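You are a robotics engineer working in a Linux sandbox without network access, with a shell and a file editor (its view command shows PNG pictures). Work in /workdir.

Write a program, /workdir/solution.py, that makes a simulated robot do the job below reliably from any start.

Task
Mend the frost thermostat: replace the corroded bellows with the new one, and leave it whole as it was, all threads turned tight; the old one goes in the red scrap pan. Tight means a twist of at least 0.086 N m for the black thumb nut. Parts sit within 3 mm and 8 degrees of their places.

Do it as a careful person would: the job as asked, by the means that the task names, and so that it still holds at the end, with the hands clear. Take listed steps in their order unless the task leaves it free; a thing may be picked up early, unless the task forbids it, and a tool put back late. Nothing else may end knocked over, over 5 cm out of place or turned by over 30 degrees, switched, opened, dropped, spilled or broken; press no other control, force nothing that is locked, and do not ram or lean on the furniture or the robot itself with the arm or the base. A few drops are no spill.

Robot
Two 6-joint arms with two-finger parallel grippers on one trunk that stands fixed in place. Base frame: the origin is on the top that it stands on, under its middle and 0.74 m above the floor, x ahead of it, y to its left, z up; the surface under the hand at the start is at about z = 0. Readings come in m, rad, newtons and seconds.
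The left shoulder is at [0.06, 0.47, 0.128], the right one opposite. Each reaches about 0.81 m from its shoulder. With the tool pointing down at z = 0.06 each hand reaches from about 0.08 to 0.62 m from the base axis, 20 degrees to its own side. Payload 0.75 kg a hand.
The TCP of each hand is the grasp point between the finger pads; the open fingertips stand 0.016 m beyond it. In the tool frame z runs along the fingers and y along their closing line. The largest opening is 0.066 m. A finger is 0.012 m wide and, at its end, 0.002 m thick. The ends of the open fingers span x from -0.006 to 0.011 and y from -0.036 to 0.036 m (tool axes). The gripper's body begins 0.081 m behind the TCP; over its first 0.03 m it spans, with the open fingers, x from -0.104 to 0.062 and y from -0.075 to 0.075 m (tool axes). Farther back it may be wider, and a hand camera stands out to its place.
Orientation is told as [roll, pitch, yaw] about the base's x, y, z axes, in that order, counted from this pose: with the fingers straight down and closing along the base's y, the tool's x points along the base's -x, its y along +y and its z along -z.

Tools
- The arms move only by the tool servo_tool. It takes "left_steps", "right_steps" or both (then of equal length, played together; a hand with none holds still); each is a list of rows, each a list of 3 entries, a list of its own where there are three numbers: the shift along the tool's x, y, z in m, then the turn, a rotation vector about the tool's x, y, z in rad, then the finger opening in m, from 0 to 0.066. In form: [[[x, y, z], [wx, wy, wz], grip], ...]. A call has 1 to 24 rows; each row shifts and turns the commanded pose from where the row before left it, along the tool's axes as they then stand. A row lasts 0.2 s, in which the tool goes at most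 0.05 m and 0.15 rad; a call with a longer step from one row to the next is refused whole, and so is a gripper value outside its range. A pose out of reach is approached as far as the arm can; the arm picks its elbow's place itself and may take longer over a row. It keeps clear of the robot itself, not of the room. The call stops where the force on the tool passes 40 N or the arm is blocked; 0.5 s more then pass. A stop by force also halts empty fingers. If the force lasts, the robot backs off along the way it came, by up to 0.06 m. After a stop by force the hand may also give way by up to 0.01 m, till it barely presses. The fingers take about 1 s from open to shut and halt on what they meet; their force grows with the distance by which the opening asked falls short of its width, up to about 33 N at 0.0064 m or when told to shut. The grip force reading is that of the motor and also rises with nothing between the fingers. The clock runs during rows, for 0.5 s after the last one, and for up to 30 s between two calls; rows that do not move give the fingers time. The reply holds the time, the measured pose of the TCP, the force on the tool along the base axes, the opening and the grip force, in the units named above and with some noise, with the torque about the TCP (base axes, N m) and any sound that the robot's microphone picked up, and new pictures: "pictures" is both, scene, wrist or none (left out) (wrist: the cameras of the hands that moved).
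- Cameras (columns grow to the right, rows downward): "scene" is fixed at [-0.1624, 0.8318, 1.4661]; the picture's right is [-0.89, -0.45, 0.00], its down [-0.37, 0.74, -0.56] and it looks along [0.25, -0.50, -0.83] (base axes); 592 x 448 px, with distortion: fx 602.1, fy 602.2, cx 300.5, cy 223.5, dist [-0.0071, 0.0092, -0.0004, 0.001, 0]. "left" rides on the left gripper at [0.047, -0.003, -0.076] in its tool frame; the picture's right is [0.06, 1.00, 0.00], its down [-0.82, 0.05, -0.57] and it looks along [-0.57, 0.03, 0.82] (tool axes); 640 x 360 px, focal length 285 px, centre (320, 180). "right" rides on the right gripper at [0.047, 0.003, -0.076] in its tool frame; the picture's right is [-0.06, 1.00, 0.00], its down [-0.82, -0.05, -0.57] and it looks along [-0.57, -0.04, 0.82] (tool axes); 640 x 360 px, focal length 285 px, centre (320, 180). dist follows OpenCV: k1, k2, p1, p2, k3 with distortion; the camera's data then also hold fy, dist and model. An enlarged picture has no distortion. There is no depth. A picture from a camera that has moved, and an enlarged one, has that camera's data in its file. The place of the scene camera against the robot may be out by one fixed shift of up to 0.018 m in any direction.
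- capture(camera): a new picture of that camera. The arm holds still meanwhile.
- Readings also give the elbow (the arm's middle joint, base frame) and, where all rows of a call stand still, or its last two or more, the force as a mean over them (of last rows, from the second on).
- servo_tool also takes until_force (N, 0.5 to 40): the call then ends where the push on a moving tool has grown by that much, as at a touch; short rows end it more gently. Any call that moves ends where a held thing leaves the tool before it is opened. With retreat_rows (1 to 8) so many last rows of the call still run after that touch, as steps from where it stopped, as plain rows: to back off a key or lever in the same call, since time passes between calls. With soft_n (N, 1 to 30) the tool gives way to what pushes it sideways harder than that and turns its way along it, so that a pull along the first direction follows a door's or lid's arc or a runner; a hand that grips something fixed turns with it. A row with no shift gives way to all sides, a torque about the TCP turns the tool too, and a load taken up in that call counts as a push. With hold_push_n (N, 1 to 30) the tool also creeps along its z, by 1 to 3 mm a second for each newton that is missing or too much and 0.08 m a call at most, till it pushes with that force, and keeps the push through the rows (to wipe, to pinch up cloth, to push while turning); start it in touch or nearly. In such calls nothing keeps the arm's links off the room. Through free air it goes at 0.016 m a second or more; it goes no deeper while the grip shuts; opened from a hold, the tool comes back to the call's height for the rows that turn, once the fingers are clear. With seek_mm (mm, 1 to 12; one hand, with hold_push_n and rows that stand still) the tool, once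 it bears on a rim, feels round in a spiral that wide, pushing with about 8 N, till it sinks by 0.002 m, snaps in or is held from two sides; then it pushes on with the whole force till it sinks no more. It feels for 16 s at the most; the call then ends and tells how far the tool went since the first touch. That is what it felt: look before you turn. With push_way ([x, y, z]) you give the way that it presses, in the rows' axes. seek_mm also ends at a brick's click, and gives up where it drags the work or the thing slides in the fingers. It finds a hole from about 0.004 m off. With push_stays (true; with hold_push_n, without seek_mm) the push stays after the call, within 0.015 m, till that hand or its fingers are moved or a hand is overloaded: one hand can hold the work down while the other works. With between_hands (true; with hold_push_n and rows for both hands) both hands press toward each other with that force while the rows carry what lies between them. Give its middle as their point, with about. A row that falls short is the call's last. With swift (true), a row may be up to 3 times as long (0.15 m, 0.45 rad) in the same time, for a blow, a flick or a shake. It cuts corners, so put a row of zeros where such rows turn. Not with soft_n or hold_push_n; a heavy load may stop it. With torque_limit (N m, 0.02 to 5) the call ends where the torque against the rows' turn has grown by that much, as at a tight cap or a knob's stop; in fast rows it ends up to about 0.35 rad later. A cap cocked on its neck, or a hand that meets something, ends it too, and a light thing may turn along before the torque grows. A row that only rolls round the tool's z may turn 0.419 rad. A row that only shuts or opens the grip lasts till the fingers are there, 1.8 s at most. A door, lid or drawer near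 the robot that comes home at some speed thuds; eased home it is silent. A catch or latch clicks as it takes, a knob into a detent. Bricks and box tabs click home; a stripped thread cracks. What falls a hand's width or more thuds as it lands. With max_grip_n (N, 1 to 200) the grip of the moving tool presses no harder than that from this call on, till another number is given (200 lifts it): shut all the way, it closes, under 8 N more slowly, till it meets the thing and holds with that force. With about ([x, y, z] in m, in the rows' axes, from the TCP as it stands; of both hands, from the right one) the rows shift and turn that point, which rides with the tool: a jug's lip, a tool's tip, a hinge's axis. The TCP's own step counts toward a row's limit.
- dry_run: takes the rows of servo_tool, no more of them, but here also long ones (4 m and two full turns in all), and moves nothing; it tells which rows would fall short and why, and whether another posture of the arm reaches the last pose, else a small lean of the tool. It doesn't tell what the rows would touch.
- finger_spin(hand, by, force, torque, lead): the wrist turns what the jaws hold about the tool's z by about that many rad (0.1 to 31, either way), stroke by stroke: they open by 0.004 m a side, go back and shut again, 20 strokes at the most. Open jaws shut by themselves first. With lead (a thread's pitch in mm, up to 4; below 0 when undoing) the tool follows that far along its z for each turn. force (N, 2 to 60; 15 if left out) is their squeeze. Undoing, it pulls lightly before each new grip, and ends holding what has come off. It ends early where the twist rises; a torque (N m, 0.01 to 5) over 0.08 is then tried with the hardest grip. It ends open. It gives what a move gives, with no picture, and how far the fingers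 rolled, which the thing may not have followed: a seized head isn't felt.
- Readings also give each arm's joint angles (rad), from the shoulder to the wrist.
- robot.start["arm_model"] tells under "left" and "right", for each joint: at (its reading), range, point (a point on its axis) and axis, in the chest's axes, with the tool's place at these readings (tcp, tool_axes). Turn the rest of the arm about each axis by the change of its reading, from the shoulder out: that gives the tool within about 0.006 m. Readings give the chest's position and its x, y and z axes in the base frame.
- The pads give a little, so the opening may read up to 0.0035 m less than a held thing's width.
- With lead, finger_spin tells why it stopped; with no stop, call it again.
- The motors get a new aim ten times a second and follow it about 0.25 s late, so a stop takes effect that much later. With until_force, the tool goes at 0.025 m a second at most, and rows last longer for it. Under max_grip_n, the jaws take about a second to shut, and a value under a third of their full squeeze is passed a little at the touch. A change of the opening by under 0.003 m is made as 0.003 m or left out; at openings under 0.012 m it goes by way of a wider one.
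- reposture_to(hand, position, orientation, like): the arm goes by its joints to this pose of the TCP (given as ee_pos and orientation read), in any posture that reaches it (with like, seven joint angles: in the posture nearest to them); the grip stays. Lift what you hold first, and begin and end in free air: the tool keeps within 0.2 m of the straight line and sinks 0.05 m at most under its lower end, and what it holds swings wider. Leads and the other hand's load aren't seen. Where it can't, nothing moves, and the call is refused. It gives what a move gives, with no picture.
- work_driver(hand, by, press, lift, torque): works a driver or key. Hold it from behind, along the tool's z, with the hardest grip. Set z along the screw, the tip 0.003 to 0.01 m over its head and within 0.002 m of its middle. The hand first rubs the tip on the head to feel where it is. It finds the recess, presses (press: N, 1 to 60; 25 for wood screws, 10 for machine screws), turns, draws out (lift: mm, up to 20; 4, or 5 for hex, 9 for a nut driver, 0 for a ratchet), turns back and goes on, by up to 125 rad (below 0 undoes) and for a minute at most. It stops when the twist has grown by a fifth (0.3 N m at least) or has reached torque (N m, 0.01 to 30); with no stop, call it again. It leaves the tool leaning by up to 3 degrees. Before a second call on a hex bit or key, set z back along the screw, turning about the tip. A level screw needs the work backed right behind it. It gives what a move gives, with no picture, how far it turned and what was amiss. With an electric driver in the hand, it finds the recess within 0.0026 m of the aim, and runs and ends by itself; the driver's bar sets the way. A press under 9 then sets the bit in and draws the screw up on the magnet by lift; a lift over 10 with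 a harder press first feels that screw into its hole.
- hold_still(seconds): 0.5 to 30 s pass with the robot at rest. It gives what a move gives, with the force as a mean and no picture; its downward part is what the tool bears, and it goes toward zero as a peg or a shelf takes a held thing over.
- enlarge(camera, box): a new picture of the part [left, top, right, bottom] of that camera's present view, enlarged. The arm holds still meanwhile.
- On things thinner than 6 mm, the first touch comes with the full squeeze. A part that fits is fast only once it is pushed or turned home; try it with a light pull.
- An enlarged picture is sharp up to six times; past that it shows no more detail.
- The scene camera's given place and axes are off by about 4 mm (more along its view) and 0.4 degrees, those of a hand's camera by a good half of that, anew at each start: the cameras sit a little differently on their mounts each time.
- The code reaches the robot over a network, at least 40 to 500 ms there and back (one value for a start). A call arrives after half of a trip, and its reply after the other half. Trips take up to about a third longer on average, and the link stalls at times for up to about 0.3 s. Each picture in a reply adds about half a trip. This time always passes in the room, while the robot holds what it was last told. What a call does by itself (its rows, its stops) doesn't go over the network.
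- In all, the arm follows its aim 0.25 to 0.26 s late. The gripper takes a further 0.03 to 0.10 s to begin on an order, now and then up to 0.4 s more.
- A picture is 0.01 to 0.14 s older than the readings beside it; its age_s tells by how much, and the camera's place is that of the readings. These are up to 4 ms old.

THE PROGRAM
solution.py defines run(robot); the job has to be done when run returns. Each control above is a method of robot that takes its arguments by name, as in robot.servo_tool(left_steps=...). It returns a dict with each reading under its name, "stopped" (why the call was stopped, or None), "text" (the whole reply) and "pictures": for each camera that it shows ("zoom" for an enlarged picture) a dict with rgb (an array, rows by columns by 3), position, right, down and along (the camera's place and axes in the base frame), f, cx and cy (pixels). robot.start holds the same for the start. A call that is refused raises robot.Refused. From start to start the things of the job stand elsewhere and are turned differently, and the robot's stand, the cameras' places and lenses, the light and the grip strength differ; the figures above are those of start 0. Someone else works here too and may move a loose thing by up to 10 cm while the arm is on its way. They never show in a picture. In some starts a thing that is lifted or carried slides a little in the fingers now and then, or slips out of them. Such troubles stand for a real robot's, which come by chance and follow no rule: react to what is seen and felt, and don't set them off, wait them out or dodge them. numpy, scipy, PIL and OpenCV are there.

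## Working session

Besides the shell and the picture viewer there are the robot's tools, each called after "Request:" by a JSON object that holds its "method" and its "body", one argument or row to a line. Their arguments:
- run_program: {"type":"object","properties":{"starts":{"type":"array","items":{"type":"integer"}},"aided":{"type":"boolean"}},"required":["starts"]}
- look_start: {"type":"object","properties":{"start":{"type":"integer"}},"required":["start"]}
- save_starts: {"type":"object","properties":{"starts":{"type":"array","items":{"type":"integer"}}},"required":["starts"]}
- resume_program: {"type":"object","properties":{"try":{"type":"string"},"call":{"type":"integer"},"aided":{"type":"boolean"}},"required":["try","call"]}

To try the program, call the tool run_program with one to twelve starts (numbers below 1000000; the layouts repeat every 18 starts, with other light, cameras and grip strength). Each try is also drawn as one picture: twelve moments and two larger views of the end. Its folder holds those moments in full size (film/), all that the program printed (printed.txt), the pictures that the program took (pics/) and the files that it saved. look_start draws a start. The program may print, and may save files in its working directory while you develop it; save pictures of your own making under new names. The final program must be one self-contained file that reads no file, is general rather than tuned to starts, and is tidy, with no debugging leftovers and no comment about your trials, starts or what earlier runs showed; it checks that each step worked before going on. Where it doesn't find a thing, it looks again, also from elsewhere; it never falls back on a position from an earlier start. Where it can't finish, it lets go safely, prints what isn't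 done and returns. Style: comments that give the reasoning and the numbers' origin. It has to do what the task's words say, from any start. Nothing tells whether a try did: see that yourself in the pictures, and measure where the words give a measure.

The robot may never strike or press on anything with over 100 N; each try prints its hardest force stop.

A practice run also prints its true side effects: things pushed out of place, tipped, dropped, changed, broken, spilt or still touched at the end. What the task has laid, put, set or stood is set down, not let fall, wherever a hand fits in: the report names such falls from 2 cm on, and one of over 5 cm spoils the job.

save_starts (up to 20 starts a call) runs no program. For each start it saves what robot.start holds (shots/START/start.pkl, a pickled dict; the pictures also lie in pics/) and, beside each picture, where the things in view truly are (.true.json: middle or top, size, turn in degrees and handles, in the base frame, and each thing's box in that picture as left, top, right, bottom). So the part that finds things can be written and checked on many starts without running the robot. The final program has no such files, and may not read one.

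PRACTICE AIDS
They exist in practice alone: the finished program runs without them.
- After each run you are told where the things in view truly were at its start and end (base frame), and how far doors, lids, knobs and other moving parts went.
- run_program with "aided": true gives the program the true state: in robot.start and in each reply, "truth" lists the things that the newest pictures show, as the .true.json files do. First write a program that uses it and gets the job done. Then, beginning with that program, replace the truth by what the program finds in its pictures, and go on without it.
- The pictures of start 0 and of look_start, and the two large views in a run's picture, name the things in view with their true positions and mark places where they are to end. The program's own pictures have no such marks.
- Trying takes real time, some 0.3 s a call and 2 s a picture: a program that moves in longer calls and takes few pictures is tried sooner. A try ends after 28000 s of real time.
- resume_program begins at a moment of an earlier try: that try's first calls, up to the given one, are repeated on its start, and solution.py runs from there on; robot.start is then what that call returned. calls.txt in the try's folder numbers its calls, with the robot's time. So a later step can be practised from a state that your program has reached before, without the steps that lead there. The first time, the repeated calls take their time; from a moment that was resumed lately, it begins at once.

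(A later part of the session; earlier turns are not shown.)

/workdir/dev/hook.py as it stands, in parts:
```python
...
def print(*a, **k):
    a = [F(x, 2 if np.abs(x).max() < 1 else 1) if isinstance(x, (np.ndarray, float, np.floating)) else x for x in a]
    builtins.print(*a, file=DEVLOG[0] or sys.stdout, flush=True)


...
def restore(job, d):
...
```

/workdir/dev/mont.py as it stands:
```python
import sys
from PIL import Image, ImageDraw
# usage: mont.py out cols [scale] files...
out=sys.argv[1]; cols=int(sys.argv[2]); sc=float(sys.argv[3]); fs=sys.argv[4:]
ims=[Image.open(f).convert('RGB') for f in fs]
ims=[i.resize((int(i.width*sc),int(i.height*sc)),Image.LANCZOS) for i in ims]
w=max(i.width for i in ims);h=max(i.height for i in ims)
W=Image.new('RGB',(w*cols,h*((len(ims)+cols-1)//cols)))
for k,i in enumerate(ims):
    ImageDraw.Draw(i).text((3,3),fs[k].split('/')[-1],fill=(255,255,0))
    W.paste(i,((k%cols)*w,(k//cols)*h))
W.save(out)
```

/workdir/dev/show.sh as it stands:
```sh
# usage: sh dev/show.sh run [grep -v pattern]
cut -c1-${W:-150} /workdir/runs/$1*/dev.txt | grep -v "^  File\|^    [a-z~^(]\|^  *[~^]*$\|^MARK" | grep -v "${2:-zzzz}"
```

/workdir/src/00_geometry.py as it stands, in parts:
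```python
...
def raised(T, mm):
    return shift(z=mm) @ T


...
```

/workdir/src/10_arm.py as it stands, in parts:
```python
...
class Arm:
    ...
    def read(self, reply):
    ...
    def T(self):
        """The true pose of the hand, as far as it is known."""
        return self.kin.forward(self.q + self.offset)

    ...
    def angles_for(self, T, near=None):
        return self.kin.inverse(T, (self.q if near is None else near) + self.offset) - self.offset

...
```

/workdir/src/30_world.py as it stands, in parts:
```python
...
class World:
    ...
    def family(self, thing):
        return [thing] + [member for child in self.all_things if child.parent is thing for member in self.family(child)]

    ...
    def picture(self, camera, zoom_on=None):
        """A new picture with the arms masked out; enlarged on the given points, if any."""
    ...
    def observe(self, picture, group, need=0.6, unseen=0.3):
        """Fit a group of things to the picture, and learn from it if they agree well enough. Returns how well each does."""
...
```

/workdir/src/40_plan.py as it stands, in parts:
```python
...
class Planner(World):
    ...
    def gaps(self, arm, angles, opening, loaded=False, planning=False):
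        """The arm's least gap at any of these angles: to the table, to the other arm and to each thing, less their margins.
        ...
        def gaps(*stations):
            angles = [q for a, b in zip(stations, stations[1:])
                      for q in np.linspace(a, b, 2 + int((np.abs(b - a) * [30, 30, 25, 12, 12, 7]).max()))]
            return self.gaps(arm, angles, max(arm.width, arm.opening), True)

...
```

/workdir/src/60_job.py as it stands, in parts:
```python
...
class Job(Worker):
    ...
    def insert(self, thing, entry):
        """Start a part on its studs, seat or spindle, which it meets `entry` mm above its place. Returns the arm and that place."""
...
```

View /workdir/runs/052_start0/film.png

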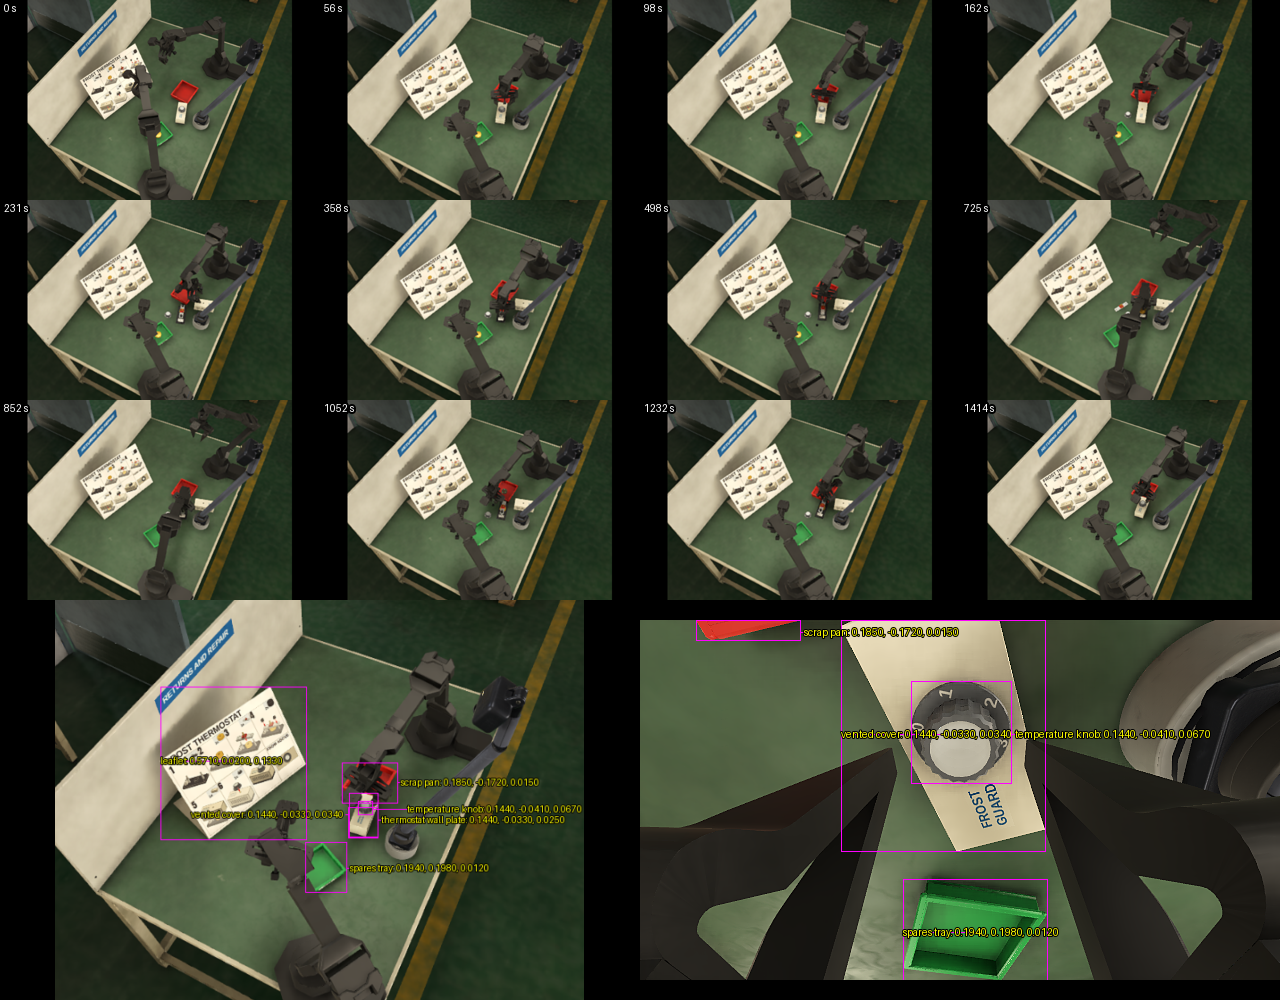

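```bash
cd /workdir && W=125 sh dev/show.sh 052_start0 "hover\|view (" | awk '/STEP 6/,/END/' | cut -c1-100 | grep -v "^  p.* thermo 0.[89].* n=[1-9][0-9][0-9]"
```

```text
STEP 6 take off the bridge real 1174
  p52 c288 r bridge 0.94 n=200 d=-0.0,0.0,0.0 0.8 e -9,-1,0 0
     lower 20.4 -5 -> -2.0,1.4,-0.3 0.17,0.25,-0.33 F 2.4,3.7,12.2
  p53 c292 r bridge 0.97 n=242 d=2.7,0.1,0.3 0.1 e -8,-2,0 1
STEP 7 put the old bellows in the pan real 1224
  p55 c301 r bellow 0.96 n=83 d=-0.0,0.0,-0.8 0.6 e -7,-0,-0 0
  p55 c301 r pan 0.96 n=161 d=4.8,1.2,0.1 1.6 e -8,2,0 178
  p56 c303 r bellow 0.96 n=82 d=-0.0,-0.0,-0.2 0.3 e -7,0,1 -0
     lower 18.6 -5 -> -2.2,0.7,-1.0 -0.02,0.18,-0.11 F 1.0,0.9,13.1
  p57 c307 r thermo 0.70 n=79 d=-0.7,-0.1,0.8 0.3 e -8,1,-0 1
  p57 c307 r bellow 0.98 n=79 d=0.0,0.2,-1.2 0.1 e -7,-1,-1 -0
STEP 8 seat the new bellows real 1275
  p58 c310 l bellow 0.98 n=98 d=-0.1,0.3,-1.3 0.0 e -8,-0,3 117
  p59 c317 l bellow 0.96 n=112 d=-0.1,0.2,-2.0 1.1 e -8,0,1 117
  p60 c319 l bellow 0.80 n=112 d=0.0,-0.3,-0.6 0.4 e -9,0,-0 117
  p61 c322 l bellow 0.90 n=110 d=-0.0,-0.0,0.0 0.2 e -8,-0,0 116
  p61 c322 l thermo 0.85 n=57 d=0.8,-0.2,-0.1 0.1 e -8,-1,0 0
      come_down -0.4,1.4,-3.4 0.44,0.16,0.20
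      come_down 0.1,0.7,1.2 0.09,-0.08,-0.06
      come_down -0.33,-0.16,0.93 -0.04,0.13,-0.08
  p62 c327 l bellow 0.96 n=113 d=0.0,0.0,0.0 0.1 e -9,0,1 117
  p62 c327 l thermo 0.69 n=135 d=-0.3,-0.1,-0.5 0.2 e -8,-1,0 0
   insert 0.3,-0.2,3.1 -0.29,-0.18,0.04 F 0.8,-2.8,4.6
   seated 0.59 0.2,-2.9,13.8
STEP 9 put the bridge back real 1345
  p64 c333 l bridge 0.89 n=230 d=-1.0,0.2,-0.6 0.2 e -8,-1,-0 0
  p65 c340 l bridge 0.81 n=220 d=-0.1,-0.2,-0.8 0.6 e -8,-1,-0 -0
  p66 c342 l bridge 0.80 n=227 d=0.0,0.0,-0.2 0.2 e -8,-1,-1 -0
  p67 c345 l bridge 0.75 n=227 d=0.0,-0.0,-0.1 0.1 e -8,-0,-2 -1
      come_down -0.4,0.3,-3.8 0.27,-0.20,-0.07
      come_down -1.5,0.2,-1.8 0.14,0.14,-0.03
      come_down 1.1,0.8,-0.9 0.10,-0.05,0.07
      come_down 0.71,-0.54,-0.27 -0.23,0.05,0.05
  p68 c351 l bridge 0.73 n=221 d=0.0,-0.0,-0.0 0.1 e -8,-0,-1 0
   insert -0.4,-0.5,9.7 0.03,0.15,-0.06 F 0.2,-2.5,4.2
   seated -2.2 1.1,-11.7,14.3
STEP 10 screw on one nut real 1405
  p70 c358 l nut 0.96 n=38 d=-1.8,-1.3,-0.6 0.0 e -8,-3,-1 -119
  p71 c366 l nut 0.89 n=28 d=-0.0,0.4,-0.4 0.4 e -8,-2,-2 -117
  p72 c368 l nut 0.89 n=27 d=-0.0,0.2,-0.4 0.2 e -7,-2,-2 -117
  p73 c370 l nut 0.89 n=28 d=-0.0,0.1,-0.2 0.2 e -8,-2,-3 -117
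      come_down -0.3,1.2,-2.1 0.49,-0.01,0.11
      come_down -0.49,0.14,0.10 -0.03,-0.11,0.13
  p74 c374 l nut 0.89 n=28 d=-0.0,0.1,-0.2 0.2 e -8,-2,-3 -117
   insert 0.5,1.3,3.7 0.18,-0.13,-0.01 F -0.4,-3.4,5.3
   stroke 5.93 -2.4,6.2,7.4 -0.39,-0.26,0.04 -0.6,-0.3,17.9 0.0140
   lift 0.90 0.95 1.1 5.4
  p77 c386 l thermo 0.77 n=337 d=-0.3,-1.1,-0.9 0.5 e -8,-2,-0 -0
   stroke 5.30 -0.4,-6.4,11.6 0.27,0.04,0.04 -0.6,-0.2,17.8 0.0140
   stroke 4.68 -0.5,4.7,6.0 -0.49,-0.09,0.06 0.3,0.5,18.0 0.0136
   stroke 4.06 -0.1,-2.8,11.8 0.23,-0.15,0.03 0.2,0.2,18.6 0.0136
   stroke 3.43 0.2,-4.1,11.1 0.34,0.04,0.02 0.7,0.0,18.8 0.0136
   stroke 2.81 -1.5,1.9,10.7 -0.01,-0.10,-0.04 -0.3,0.0,18.4 0.0136
   stroke 2.18 -1.5,4.0,7.9 -0.33,-0.18,0.05 0.1,0.0,18.3 0.0136
   stroke 1.56 0.5,0.7,9.7 0.00,-0.06,0.06 -0.7,-0.4,17.2 0.0136
   stroke 0.94 -1.3,3.4,8.2 -0.27,-0.27,-0.01 0.1,-0.2,18.1 0.0136
   stroke 0.31 -0.3,-2.6,10.3 0.02,-0.04,0.08 -1.0,-1.2,17.8 0.0140
   stroke 0.19 -1.2,12.4,6.4 -0.43,-0.06,0.05 0.2,-0.7,19.8 0.0136
   stroke 0.08 -2.1,6.5,14.3 -0.30,-0.15,0.05 -0.4,-0.7,19.6 0.0136
   [473] servo_tool stopped in row 13 (left hand): the torque grew by the amount asked; the commande
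   stroke 0.02 0.3,-5.6,4.6 0.39,0.04,-0.07 -0.5,-0.5,19.5 0.0140
   [475] servo_tool stopped in row 3 (left hand): the torque grew by the amount asked; the commanded
   stroke 0.01 1.4,-6.7,3.7 0.39,0.09,-0.04 -0.8,-0.6,19.4 0.0140
STEP 11 screw on the other nut real 1876
  p88 c481 r nut 0.96 n=40 d=-0.5,0.3,-0.4 0.0 e -8,-2,-0 -152
  p89 c483 r nut 0.96 n=38 d=0.2,-0.2,-0.2 0.0 e -8,-2,-0 -152
  p90 c490 r nut 0.88 n=27 d=-0.1,0.0,-0.3 0.1 e -7,-2,-0 -152
  p91 c492 r nut 0.87 n=25 d=0.1,-0.1,-0.2 0.3 e -8,-2,0 -152
  p92 c496 r nut 0.88 n=24 d=0.1,-0.0,-0.2 0.2 e -8,-2,-1 -152
      come_down -0.83,-0.67,-0.48 -0.31,0.04,-0.10
      come_down 0.01,-0.49,-0.53 -0.11,0.12,-0.10
  p93 c500 r nut 0.88 n=26 d=0.1,-0.1,-0.2 0.2 e -8,-3,-2 -152
   insert 0.7,-0.0,3.5 -0.23,-0.15,0.15 F -0.2,1.7,13.1
   stroke 5.68 0.4,-1.5,11.0 0.04,-0.05,0.09 -1.6,-0.5,20.4 0.0147
   lift 0.81 0.86 0.18 5.3
   stroke 4.80 0.6,4.6,12.1 -0.25,0.02,0.11 0.8,-0.3,18.3 0.0147
   stroke 3.93 1.0,3.7,12.7 -0.36,0.18,0.05 1.1,0.1,17.3 0.0147
   stroke 3.06 -0.4,4.0,12.0 -0.31,0.00,0.15 1.1,0.1,17.5 0.0143
   stroke 2.18 -0.8,4.0,12.2 -0.20,0.17,0.02 1.4,-0.6,17.6 0.0136
   stroke 1.31 0.0,2.9,10.4 -0.01,0.09,0.06 1.7,0.1,18.5 0.0136
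   stroke 0.43 0.7,3.3,10.9 -0.11,0.18,0.07 -0.1,0.5,18.4 0.0136
   stroke 0.18 -0.9,4.5,14.5 -0.25,-0.03,0.11 0.4,0.7,18.8 0.0136
   stroke 0.07 0.3,5.7,20.7 -0.25,0.03,0.06 1.0,0.3,18.2 0.0136
   [575] servo_tool stopped in row 21 (right hand): the torque grew by the amount asked; the command
   stroke -0.02 -0.10,-0.40,0.10 -0.11,-0.01,-0.06 1.9,-0.1,18.1 0.0140
   [577] servo_tool stopped in row 4 (right hand): the torque grew by the amount asked; the commande
   stroke -0.03 -1.4,-0.2,0.8 -0.04,-0.08,0.00 1.9,-0.1,17.9 0.0140
STEP 12 put the cover back real 2375
  p104 c582 r cover 0.91 n=149 d=-1.5,0.7,0.5 0.3 e -9,-3,1 -0
  p105 c589 r cover 0.89 n=134 d=0.5,0.1,-0.7 0.1 e -9,-4,-0 -0
  p106 c592 r cover 0.89 n=130 d=0.1,0.0,-0.0 0.1 e -9,-2,0 0
  p106 c592 r thermo 0.95 n=82 d=0.1,-0.5,-0.3 0.3 e -8,-2,-1 0
  p107 c595 r cover 0.95 n=132 d=0.1,0.0,-0.0 0.1 e -8,-3,1 -0
      come_down -1.0,0.8,-5.4 -0.18,0.12,0.06
      come_down -0.7,1.1,-3.3 -0.19,0.19,0.17
      come_down -0.33,0.50,-0.38 -0.18,0.05,-0.07
      come_down 0.16,0.56,0.22 -0.04,-0.02,-0.03
  p108 c601 r cover FAIL 0.13 n=135 d=-0.0,0.0,0.0 0.0 e -8,-2,7 0
  p108 c601 r cover 0.93 n=136 d=3.8,-0.2,-0.3 6.3 e -8,-6,7 0
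   insert 3.9,-0.3,13.4 -0.3,-6.1,-0.0 F -0.2,2.3,23.7
      come_down -0.1,0.4,-1.2 -0.23,0.12,0.18
  p109 c605 r cover FAIL 0.21 n=135 d=-0.0,0.0,0.0 0.0 e -8,-1,7 -0
  p109 c605 r cover 0.95 n=141 d=4.1,-0.1,-0.1 7.0 e -8,-5,7 -0
   insert 3.3,0.5,13.6 0.1,-6.1,-0.4 F 0.4,9.1,20.2
      come_down 0.4,-1.2,-0.7 -0.51,0.18,0.21
      come_down -0.3,0.6,-3.0 -0.36,0.11,0.20
      come_down 0.20,0.58,-0.20 -0.13,-0.10,-0.23
      come_down 0.10,0.59,-0.20 -0.14,-0.11,-0.15
  p110 c612 r cover FAIL 0.23 n=141 d=0.0,-0.0,-0.0 0.0 e -8,-2,8 0
  p110 c612 r cover 0.96 n=146 d=4.0,0.0,-0.2 7.1 e -7,-6,8 0
   insert 2.0,0.2,13.4 0.2,-6.2,-0.0 F 0.3,4.9,20.2
      come_down -0.0,-0.6,-2.3 -0.74,0.13,-0.29
      come_down 0.2,0.2,-1.6 -0.46,0.05,-0.26
  p111 c617 r cover FAIL 0.28 n=143 d=0.0,0.0,0.0 0.0 e -8,-2,7 0
  p111 c617 r cover 0.96 n=145 d=4.2,0.2,-0.2 6.8 e -7,-6,7 0
   insert 1.1,1.3,13.8 0.7,-5.6,0.2 F 0.4,2.5,22.9
      come_down 1.0,-0.4,-0.5 -0.45,-0.09,-0.22
      come_down -0.34,0.37,-0.58 -0.13,-0.04,0.12
  p112 c622 r cover 0.96 n=136 d=-0.1,0.0,0.0 0.0 e -8,-3,1 0
  p112 c622 r thermo 0.91 n=20 d=-0.7,0.7,0.4 0.1 e -9,-4,-1 0
   insert -0.3,-0.6,4.7 -0.04,0.02,0.16 F 1.4,1.7,6.1
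   press 6 1.6 0.9,3.9,11.5 []
   [625] servo_tool None | heard: snap
   press 11 0.54 1.6,4.8,15.5 ['heard: snap']
STEP 13 put the knob back real 2572
  p114 c630 r knob 0.99 n=187 d=1.7,2.2,0.8 0.1 e -9,-4,-0 1
  p115 c638 r knob 0.88 n=155 d=0.1,-0.0,-0.4 0.5 e -9,-4,-0 1
  p116 c640 r knob 0.89 n=159 d=0.0,-0.0,-0.2 0.4 e -8,-4,0 0
  p116 c640 r thermo 0.83 n=89 d=-0.4,-0.0,0.3 0.2 e -8,-5,-1 0
  p117 c645 r knob 0.81 n=160 d=-0.2,-0.0,-0.3 0.1 e -9,-5,-1 1
  p117 c645 r thermo 0.96 n=69 d=0.4,-0.2,0.1 0.1 e -8,-5,-1 0
      come_down 0.4,-1.2,-1.0 -0.46,0.14,0.78
      come_down 0.6,-0.3,-1.3 0.15,-0.00,0.03
      come_down -0.66,0.04,0.62 -0.11,0.10,-0.08
      come_down -0.77,0.35,0.02 -0.11,0.05,-0.10
  p118 c651 r knob 0.75 n=161 d=0.0,0.0,-0.1 0.2 e -8,-4,-1 0
  p118 c651 r thermo 0.96 n=75 d=0.1,0.3,-0.0 0.0 e -8,-4,-1 0
   insert -0.5,0.1,1.5 0.06,-0.24,-0.02 F 0.2,-0.1,4.1
   press 6 -0.01 -1.0,-1.4,8.4 []
   press 11 -0.18 -0.9,3.1,15.4 []
   press 16 -0.36 -0.6,2.5,17.4 []
   [656] servo_tool None | heard: snap
   press 21 -0.97 1.0,11.3,24.7 ['heard: snap']
   truth [('plate', [144, -33, 25], -84.0, 0), ('bellows', [145, -41, 22], -110.0, 0), ('bridge', [1
END calls 660 pictures 119 real 2700
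```

```bash
cd /workdir && cat > dev/drift.py <<'E'
# plate truth per picture: python3 dev/drift.py run [from to]
import sys,pickle,glob
import numpy as np
def load(run):
    out=[]
    with open(glob.glob('/workdir/runs/%s*/log.pkl'%run)[0],'rb') as f:
        while True:
            try: out.append(pickle.load(f))
            except EOFError: return out
if __name__=='__main__':
    L=load(sys.argv[1]);a,b=(map(int,sys.argv[2:4]) if len(sys.argv)>2 else (0,999));last=None;s=''
    for e in L:
        p=[t for t in e['truth'] if 'wall plate' in t['name']]
        if p and a<=e['number']<=b:
            v=np.r_[np.array(p[0]['centre'][:2])*1000,p[0]['yaw']]
            if last is not None and np.abs(v-last).max()>1.5: s+='p%d:%+.0f,%+.0f,%+.0f° '%(e['number'],*(v-last))
            if last is None or np.abs(v-last).max()>1.5: last=v
    print(s)
E
for s in 0 1 3; do python3 dev/drift.py 052_start$s; done
```

```text
p15:-2,-4,+0° p20:+0,+3,+0° p24:+1,-2,+0° p26:+2,-1,+0° p27:+0,-2,+0° p28:+0,-3,+1° p29:+1,-2,+0° p30:+0,-4,+1° p31:+0,-2,+0° p32:+0,-2,+0° p34:+0,-6,+0° p40:-1,-2,+2° p42:+0,-2,+0° p46:+0,-2,-1° p48:+1,-3,-1° p55:-1,-3,-1° p76:+1,+2,-1° p81:+1,+1,-2° p84:+0,+2,+0° p95:+2,+1,-1° p98:+1,-2,-1° p100:+2,-3,-2° p101:+2,-2,-1° p102:+3,-1,-3° p113:+0,+2,-1° p119:+1,-2,+0° 
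p13:+0,-2,+0° p17:-2,+1,+0° p24:-1,-2,+1° p29:-2,-3,+2° p34:-2,-1,+1° p38:-2,-1,+0° p46:-3,+0,-1° p61:+1,+2,+0° p74:-1,+2,+1° p76:+1,-2,+0° p78:+1,-2,-1° p80:+0,-2,+0° p82:-1,-2,+0° p95:+2,-2,-1° p101:-2,+0,-2° p115:-1,-2,-1° 
p16:+0,-3,+1° p20:+0,+2,+0° p26:+0,+2,+0° p29:+0,+2,+1° p31:-2,+3,+0° p37:+14,+2,-16° p46:-1,-2,-1° p47:+0,-2,+0° p66:+0,-2,+0° p81:+0,+2,+0° p85:-2,+0,+0° p86:-2,+0,+0° p88:-2,+0,-1° p89:-2,+0,-4° 
```

```bash
cd /workdir && W=125 sh dev/show.sh 052_start3 "hover\|view (" | awk '/STEP 4/,/STEP 6/' | cut -c1-100 | tail -42 | head -30; echo ....;  W=125 sh dev/show.sh 052_start3 "hover\|view (" | awk '/STEP 10/,/END/' | cut -c1-100 | grep -v "^  p.* thermo 0.[89].* n=[1-9][0-9][0-9]" | tail -38
```

```text
   stroke 5.62 1.2,-2.0,11.2 0.02,0.05,-0.09 -0.7,-0.3,17.5 0.0140
  p30 c159 l thermo 0.91 n=332 d=-1.1,0.1,0.0 0.2 e -1,-0,-0 -1
   stroke 6.49 1.5,-2.3,11.3 0.01,0.09,-0.03 -3.0,-0.2,17.6 0.0140
  p31 c167 l thermo 0.93 n=199 d=-2.8,-0.3,0.2 1.2 e -1,0,-0 1
  p32 c169 l thermo 0.94 n=173 d=-0.8,-0.2,0.2 0.4 e -1,1,0 -0
   lift 0.47 0.94 11.1 11.4
  p33 c172 l nut 0.87 n=26 d=-0.2,0.1,-0.2 0.1 e -0,0,-0 179
     lower 19.7 -5 -> -1.4,-2.0,-0.8 -0.23,0.52,0.19 F 0.7,-2.6,13.9
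  p34 c176 l thermo 0.66 n=37 d=-0.4,-0.4,-0.1 0.0 e -1,0,-0 -0
  p34 c176 l nut 0.96 n=39 d=0.1,-0.9,-0.5 0.0 e -1,0,-0 179
STEP 5 undo the other nut real 739
  p35 c179 r thermo 0.90 n=210 d=1.1,0.5,-0.2 0.4 e -1,-0,-0 -0
  p36 c182 r thermo 0.92 n=300 d=0.4,-0.2,-0.6 0.2 e -1,-0,-0 -0
   stroke 0.87 0.1,-1.3,19.6 0.22,-0.11,-0.04 -0.1,-0.1,17.7 0.0138
  p37 c190 r thermo FAIL 0.28 n=310 d=0.0,-0.0,-0.0 0.0 e -15,-2,-0 17
  p37 c190 r thermo FAIL 0.25 n=309 d=0.0,-0.0,-0.0 0.0 e -15,-2,-0 17
   TROUBLE the thermostat is not where it was
  p39 c195 l thermo 0.95 n=284 d=0.4,0.1,0.7 1.0 e 1,-1,0 0
  p40 c198 r thermo 0.88 n=281 d=-0.5,-0.5,-0.3 0.5 e 0,-0,0 -0
  p41 c200 r thermo 0.86 n=280 d=-0.1,0.0,-0.0 0.0 e 0,0,0 -0
  p42 c202 r thermo 0.90 n=279 d=-0.1,0.0,-0.2 0.1 e 0,0,0 -0
  p43 c205 r thermo 0.92 n=242 d=0.2,-0.1,0.2 0.2 e -0,-0,0 -0
   stroke 1.75 1.1,1.6,11.2 0.06,0.14,-0.07 0.2,-0.1,18.9 0.0147
  p44 c214 r thermo 0.83 n=328 d=1.0,-0.0,-0.5 0.1 e 0,-1,0 -0
   stroke 2.62 5.4,10.6,16.2 -0.25,0.36,-0.11 1.3,-1.7,18.2 0.0145
  p45 c223 r thermo 0.87 n=315 d=-0.1,-0.6,0.2 0.5 e -1,0,0 -1
   stroke 3.50 -3.1,-5.4,7.4 0.47,-0.02,-0.06 1.1,-0.7,18.3 0.0145
  p46 c232 r thermo 0.88 n=322 d=1.1,-0.4,-0.0 0.3 e 0,-0,0 -0
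   stroke 4.37 1.1,2.8,12.9 0.08,0.11,-0.07 1.5,-1.7,19.2 0.0145
  p47 c241 r thermo 0.89 n=311 d=1.0,-1.0,0.1 0.2 e -0,1,0 -0
....
STEP 10 screw on one nut real 1239
  p75 c353 l nut 0.96 n=39 d=0.5,-1.4,0.3 0.0 e 1,1,-0 179
  p76 c360 l nut 0.89 n=28 d=-0.4,-0.0,0.0 0.2 e 0,1,0 179
  p76 c360 l thermo 0.82 n=80 d=0.1,0.2,0.0 0.0 e 1,2,0 0
  p77 c362 l nut 0.88 n=25 d=-0.1,-0.0,-0.1 0.1 e 1,1,0 179
  p78 c363 l nut 0.89 n=25 d=-0.1,-0.0,-0.1 0.0 e 1,1,-1 179
      come_down -0.4,0.1,-1.8 0.13,0.17,-0.04
  p79 c366 l nut 0.89 n=29 d=-0.1,-0.0,-0.1 0.0 e 2,1,-2 179
   insert -0.5,-0.2,3.5 -0.16,0.22,0.13 F 0.5,-2.2,11.1
   stroke 5.68 -2.3,2.5,11.4 -0.23,-0.05,0.04 0.5,0.4,19.0 0.0147
   lift 0.84 0.59 0.27 8.5
   stroke 4.80 -0.7,1.0,9.5 -0.14,-0.12,0.02 -0.5,-0.1,18.6 0.0147
   stroke 3.93 -1.4,3.0,7.9 -0.07,-0.03,0.01 -0.9,-0.6,17.9 0.0147
   stroke 3.05 -2.0,2.5,9.6 0.17,-0.07,0.00 -2.0,-0.8,14.3 0.0140
   stroke 2.18 1.1,-3.7,13.0 0.21,0.10,0.05 -3.0,-1.3,15.5 0.0140
   stroke 1.30 -4.2,6.2,7.5 -0.32,-0.33,0.00 -1.4,0.2,14.9 0.0138
   stroke 0.43 0.4,-2.0,10.9 0.20,-0.01,0.06 -3.4,-1.5,15.4 0.0140
   TROUBLE the thermostat is not where it was
  p92 c443 r thermo 0.77 n=285 d=2.8,-1.5,1.7 2.9 e 2,-1,0 -0
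   stroke 0.18 2.6,-7.1,15.8 0.34,0.07,0.00 -1.8,-1.0,20.6 0.0140
   stroke 0.07 4.7,-8.4,19.6 0.17,0.22,0.07 -3.3,-0.8,20.4 0.0140
   [457] servo_tool stopped in row 16 (left hand): the torque grew by the amount asked; the commande
   stroke 0.00 -3.9,5.1,-1.7 -0.08,-0.26,-0.02 -3.9,-0.1,20.2 0.0138
   [459] servo_tool stopped in row 3 (left hand): the torque grew by the amount asked; the commanded
   stroke -0.00 -2.9,4.4,-0.6 -0.06,-0.20,-0.03 -4.3,0.0,20.2 0.0138
STEP 11 screw on the other nut real 1609
   TROUBLE there is no clear way for the left arm
   TROUBLE there is no clear way for the left arm
   TROUBLE there is no clear way for the left arm
   TROUBLE there is no clear way for the left arm
   TROUBLE there is no clear way for the left arm
   TROUBLE there is no clear way for the left arm
Traceback (most recent call last):
<run_path>.Trouble: there is no clear way for the left arm

END calls 462 pictures 94 real 1620
```

```bash
cd /workdir && cat > dev/st.py <<'E'
# offline: job = state(run, mark or picture number)
import pickle,sys,glob
sys.path.insert(0,'/workdir/dev')
exec(''.join(open(f).read() for f in sorted(glob.glob('/workdir/src/*.py'))))
exec(open('/workdir/dev/hook.py').read().split('_picture, _observe')[0])
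from drift import load
class R: Refused=Exception
def state(run,mark=None,pic=None):
    d=glob.glob('/workdir/runs/%s*'%run)[0]
    r=R();r.start=pickle.load(open(d+'/start.pkl','rb'));job=Job(r)
    if pic is None: restore(job,pickle.load(open(d+'/state_%s.pkl'%mark,'rb')));return job
    e=[e for e in load(run) if e['number']==pic][0];restore(job,e['state'])
    data=dict(e['data']);data['rgb']=cv2.imdecode(data['rgb'],1)
    class Cam:
        def capture(s,camera): return dict(pictures={camera:data})
        def enlarge(s,camera,box): return dict(pictures={'zoom':data})
    r.capture=Cam().capture;r.enlarge=Cam().enlarge;r.truth=e['truth']
    cam=job.scene if e['camera']=='scene' else [a.camera for a in job.arms if a.name==e['camera']][0]
    return job,job.picture(cam)
E
cat > /tmp/a.py <<'E'
exec(open('/workdir/dev/st.py').read())
job=state('052_start3',11);arm=job.arms[0]
print(arm.T[:3,3],arm.q,arm.rest,arm.opening,arm.width, job.arms[1].q, job.arms[1].T[:3,3])
names=['table','other']+[t.name for t in job.things]
for tag,a in (('here',[arm.q]),('rest',[arm.rest])):
    print(tag,{n:round(g*1000) for n,g in zip(names,job.gaps(arm,a,arm.width,True)) if g<.02})
for mm in (10,30,60,100,150):
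    print(mm,{n:round(g*1000) for n,g in zip(names,job.gaps(arm,[arm.angles_for(raised(arm.T,mm))],arm.width,True)) if g<.02})
E
OMP_NUM_THREADS=1 python3 /tmp/a.py; grep -n "p8[5-9]\|p9[0-4]" runs/052_start3/dev.txt | cut -c1-100; python3 dev/mont.py /tmp/m.png 2 0.6 runs/052_start3/v_08[89]*.jpg runs/052_start3/v_09[0-3]*.jpg
```

```text
0.32,0.04,0.10 1.0,0.5,1.3,0.0,1.3,0.1 0.6,-0.6,1.8,0.2,1.8,-0.7 0.03 0.03 0.9,0.3,1.4,0.0,1.1,-0.2 0.37,-0.06,0.16
here {'other': -19}
rest {}
10 {'other': -15}
30 {'other': -25}
60 {'other': -47}
100 {'other': -52}
150 {'other': -4}
220:  p85 c403 l thermo 0.96 n=279 d=0.2,-1.7,0.2 0.3 e 2,0,0 1
222:  p86 c412 l thermo 0.94 n=266 d=-0.3,-1.8,0.0 0.4 e 2,0,0 0
224:  p87 c421 l thermo 0.97 n=305 d=-0.6,-0.2,0.1 0.1 e 1,-0,0 0
226:  p88 c430 l thermo 0.94 n=251 d=-0.2,-1.8,-0.0 0.9 e 2,1,0 0
228:  p92 c443 r thermo 0.77 n=285 d=2.8,-1.5,1.7 2.9 e 2,-1,0 -0
235:  p94 c462 l thermo 0.96 n=353 d=-2.9,0.2,0.9 0.3 e 2,0,0 1
```

View /tmp/m.png

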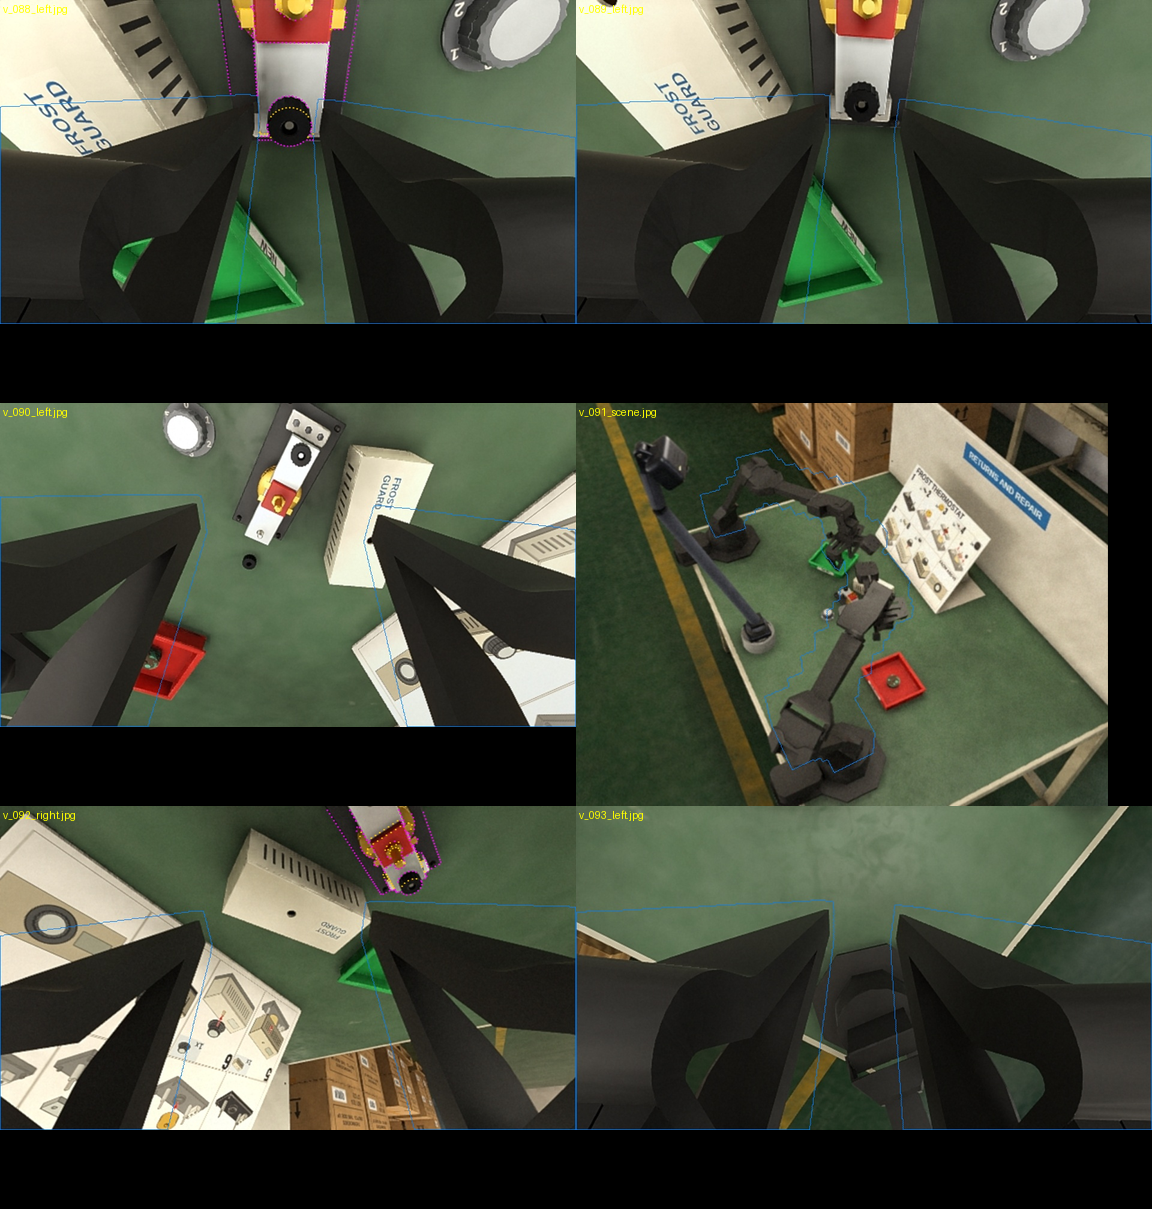

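```bash
cd /workdir && sed -n 224,234p runs/052_start3/dev.txt | cut -c1-150; sed -n 428,446p runs/052_start3/calls.txt | cut -c1-200; cat > /tmp/a.py <<'E'
exec(open('/workdir/dev/st.py').read())
for n in (88,89):
    job,p=state('052_start3',pic=n);arm=job.arms[0]
    print(n,arm.T[:3,3]*1000,arm.q,arm.aim,job.plate.T[:3,3]*1000,[t['centre'] for t in job.robot.truth if 'plate' in t['name']])
    p.last=None;print(job.observe(p,job.family(job.plate),unseen=.8),p.last is None)
E
OMP_NUM_THREADS=1 python3 /tmp/a.py
```

```text
  p87 c421 l thermo 0.97 n=305 d=-0.6,-0.2,0.1 0.1 e 1,-0,0 0
   stroke 0.43 0.4,-2.0,10.9 0.20,-0.01,0.06 -3.4,-1.5,15.4 0.0140
  p88 c430 l thermo 0.94 n=251 d=-0.2,-1.8,-0.0 0.9 e 2,1,0 0
   TROUBLE the thermostat is not where it was
  p92 c443 r thermo 0.77 n=285 d=2.8,-1.5,1.7 2.9 e 2,-1,0 -0
   stroke 0.18 2.6,-7.1,15.8 0.34,0.07,0.00 -1.8,-1.0,20.6 0.0140
   stroke 0.07 4.7,-8.4,19.6 0.17,0.22,0.07 -3.3,-0.8,20.4 0.0140
   [457] servo_tool stopped in row 16 (left hand): the torque grew by the amount asked; the commanded pose is now the measured one | stopped in row 16
   stroke 0.00 -3.9,5.1,-1.7 -0.08,-0.26,-0.02 -3.9,-0.1,20.2 0.0138
   [459] servo_tool stopped in row 3 (left hand): the torque grew by the amount asked; the commanded pose is now the measured one | stopped in row 3 (
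   stroke -0.00 -2.9,4.4,-0.6 -0.06,-0.20,-0.03 -4.3,0.0,20.2 0.0138
428 850.5 s servo_tool
429 854.1 s servo_tool
430 854.2 s capture
431 855.8 s servo_tool
432 857.4 s servo_tool
433 859.0 s servo_tool
434 860.3 s servo_tool
435 861.9 s servo_tool
436 864.0 s servo_tool
437 864.1 s capture
438 869.8 s servo_tool
439 869.8 s capture
440 870.0 s capture
441 873.9 s servo_tool
442 877.3 s servo_tool
443 877.3 s capture
444 879.2 s servo_tool
445 881.8 s servo_tool
446 881.8 s capture
88 318.7,43.5,59.3 1.0,0.6,1.2,0.0,1.3,2.7 1.0,0.6,1.3,0.0,1.3,2.7 325.5,9.8,0.1 [[0.322, 0.009, 0.025]]
0.95,0.89,0.96,0.83,0.94 False
89 318.0,40.3,84.1 1.0,0.6,1.2,0.0,1.4,2.7 1.0,0.5,1.2,0.0,1.4,2.7 323.7,9.6,0.2 [[0.32, 0.009, 0.025]]
0.93,0.93,0.94,0.86,0.96 False
```

```bash
cd /workdir && W=125 sh dev/show.sh 052_start1 "hover\|view (\|come_down\|stroke [2-5]" | awk '/STEP 2/,/END/' | cut -c1-100 | grep -v "^  p.* 0.[89].* n=" | tail -72
```

```text
   [77] servo_tool None | heard: pop
   pull 6 -1.5,-2.3,-15.3 2.8,-8.4,15.5 4.1 0.06 0.00
     lower 19.1 -5 -> -1.5,2.2,-0.0 0.20,0.72,-0.08 F 1.7,-2.4,18.5
STEP 4 undo one nut real 430
   stroke 0.87 3.4,9.6,21.7 -0.24,0.05,0.01 0.4,-1.5,17.4 0.0139
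   stroke 1.75 3.1,9.3,17.0 -0.37,0.02,0.05 0.1,-0.3,20.0 0.0139
   stroke 6.50 2.5,4.6,11.8 -0.07,0.15,-0.09 0.1,-0.5,19.4 0.0139
   lift 0.56 0.94 12.0 11.7
     lower 17.0 -5 -> 0.6,-1.3,0.6 -0.45,-0.12,-0.39 F 1.2,1.7,16.5
STEP 5 undo the other nut real 710
   stroke 0.87 -0.6,2.5,19.5 -0.07,0.07,-0.01 0.2,-4.1,17.1 0.0139
   stroke 1.75 -0.6,1.9,11.3 0.24,-0.29,0.02 0.7,-0.2,18.8 0.0139
   stroke 6.49 5.0,7.6,15.6 -0.21,0.10,0.03 0.4,-0.7,20.1 0.0139
   lift 0.27 0.89 14.2 14.3
     lower 19.2 -5 -> -0.17,-0.68,-0.43 -0.17,0.06,0.03 F 3.6,3.0,16.6
STEP 6 take off the bridge real 958
     lower 14.7 -5 -> 0.3,2.0,-0.8 0.20,-0.02,0.13 F 0.4,3.8,10.4
STEP 7 put the old bellows in the pan real 994
  p49 c279 r pan FAIL 0.46 n=208 d=-0.0,0.0,0.0 0.0 e -8,11,-0 -90
  p49 c279 r pan FAIL 0.38 n=198 d=-0.0,0.0,0.0 0.0 e -8,11,-0 -90
   TROUBLE the scrap pan is not where it was
  p51 c282 l pan 0.74 n=347 d=-21.6,-12.3,-0.3 2.1 e 1,-7,-0 -180
     lower 17.1 -5 -> 0.1,1.1,-1.7 0.33,0.25,-0.15 F 2.9,0.2,15.4
STEP 8 seat the new bellows real 1058
   insert 0.6,0.4,3.4 0.22,0.03,0.25 F 1.1,2.5,9.8
   seated -0.71 2.7,0.5,18.1
STEP 9 put the bridge back real 1128
   insert 0.4,1.2,8.1 0.31,-0.03,0.22 F 0.5,1.6,4.7
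   seated -1.1 1.2,1.4,12.7
STEP 10 screw on one nut real 1186
   insert 0.4,-0.0,3.4 0.11,-0.05,0.10 F 2.7,4.3,14.1
   lift 0.92 0.65 0.00 9.5
   stroke 1.18 -0.1,2.5,8.2 -0.10,-0.15,0.12 0.9,-0.5,18.3 0.0139
   stroke 0.30 -1.1,0.1,7.4 0.05,-0.14,0.08 0.8,-0.6,19.7 0.0139
   stroke 0.18 0.3,3.9,11.7 -0.02,0.07,0.06 -0.3,-0.1,19.4 0.0139
   [428] servo_tool stopped in row 22 (right hand): the torque grew by the amount asked; the command
   stroke 0.08 -2.0,-3.6,0.6 0.31,-0.02,-0.07 0.3,-0.1,19.3 0.0141
   [430] servo_tool stopped in row 3 (right hand): the torque grew by the amount asked; the commande
   stroke 0.07 -1.4,-4.6,-0.2 0.22,-0.01,-0.10 0.5,-0.4,19.3 0.0141
STEP 11 screw on the other nut real 1501
  p83 c435 r nut FAIL 0.17 n=38 d=0.0,-0.0,0.0 0.0 
  p83 c435 r nut FAIL 0.17 n=39 d=0.0,-0.0,0.0 0.0 
   TROUBLE the thumb nut is not where it was
  p88 c443 r nut 0.72 n=18 d=0.4,0.3,-0.1 0.0 e -2,-6,0 84
   insert 1.0,0.4,3.6 0.04,0.04,-0.11 F 1.2,2.8,12.1
   lift 0.83 0.61 -0.96 8.9
   stroke 1.31 1.3,0.7,10.1 -0.04,0.08,0.07 -0.5,-0.4,18.9 0.0139
   stroke 0.43 1.7,2.6,11.2 -0.15,0.18,0.07 0.0,-0.2,19.2 0.0139
   stroke 0.18 1.8,2.2,12.3 -0.09,0.18,0.04 -0.2,-0.1,18.0 0.0139
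   stroke 0.07 0.8,2.4,19.2 -0.12,0.04,0.09 -0.0,-0.2,17.8 0.0139
   [532] servo_tool stopped in row 17 (right hand): the torque grew by the amount asked; the command
   stroke -0.01 -2.4,-2.1,1.6 0.12,-0.18,-0.06 0.4,-0.8,17.9 0.0139
   [534] servo_tool stopped in row 3 (right hand): the torque grew by the amount asked; the commande
   stroke -0.02 -1.7,-1.3,1.1 0.15,-0.14,-0.05 0.6,-1.1,17.8 0.0139
STEP 12 put the cover back real 1875
   insert -0.5,0.7,4.4 0.22,-0.11,0.08 F 1.6,1.7,3.6
   press 6 1.1 2.3,6.4,13.9 []
   [559] servo_tool None | heard: snap
   press 11 0.39 0.8,0.4,14.3 ['heard: snap']
STEP 13 put the knob back real 1944
  p112 c574 r knob 0.78 n=159 d=-0.0,0.0,-0.2 0.2 e -3,-3,1 -8
  p113 c577 r knob 0.62 n=159 d=-0.0,0.1,-0.1 0.1 e -3,-3,1 -9
  p114 c580 r knob 0.64 n=158 d=0.0,-0.0,-0.1 0.1 e -3,-4,1 -9
   insert 0.1,-0.1,2.8 0.11,-0.12,0.18 F -0.1,-1.7,3.9
   press 6 0.36 2.0,2.3,12.1 []
   press 11 0.28 0.8,0.9,13.5 []
   press 16 0.18 2.0,3.7,19.0 []
   [585] servo_tool None | heard: snap
   press 21 -0.80 2.4,3.3,23.0 ['heard: snap']
   [586] servo_tool stopped in row 2 (right hand): the force on the tool passed its limit at 40 N (t
   truth [('plate', [247, -146, 25], -58.0, 0), ('cover', [247, -146, 34], -58.0, 0), ('knob', [252,
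END calls 589 pictures 115 real 2015
```

```bash
cd /workdir && grep -n "586\]" runs/052_start1/dev.txt | cut -c1-420; python3 - <<'E'
import sys;sys.path.insert(0,'dev')
from drift import load
for e in load('052_start1'):
    s=[(t['centre'],t['yaw']) for t in e['truth'] if 'nut' in t['name']]
    if e['number'] in (44,45,46,47,55,58,64,70,82,83,84,85,86,87,88): print(e['number'],e['call'],s)
E
python3 dev/mont.py /tmp/m.png 2 0.6 runs/052_start1/v_049*.jpg runs/052_start1/v_08[2-8]*.jpg
```

```text
331:   [586] servo_tool stopped in row 2 (right hand): the force on the tool passed its limit at 40 N (the readings are from after the stop); the commanded pose is now the measured one | stops so far: 1, the hardest at 40 N | stopped in row 2 (right hand): the force on the tool passed its limit at 40 N (the readings are from after the stop); the commanded pose is now the measured one
44 253 [([0.339, -0.144, 0.005], -80.0)]
45 255 [([0.193, -0.048, 0.005], -69.0), ([0.339, -0.144, 0.005], -80.0)]
46 264 []
47 268 []
55 293 []
58 305 [([0.193, -0.048, 0.005], -69.0)]
64 324 [([0.193, -0.048, 0.005], -69.0)]
70 348 [([0.231, -0.11, 0.063], -8.0)]
82 433 [([0.231, -0.117, 0.046], -15.0)]
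83 435 []
84 436 []
85 438 [([0.231, -0.117, 0.046], -15.0), ([0.436, -0.146, 0.005], -84.0)]
86 439 [([0.231, -0.117, 0.046], -15.0), ([0.436, -0.146, 0.005], -84.0)]
87 441 [([0.231, -0.117, 0.046], -15.0), ([0.436, -0.146, 0.005], -84.0)]
88 443 [([0.231, -0.117, 0.046], -15.0), ([0.436, -0.146, 0.005], -84.0)]
```

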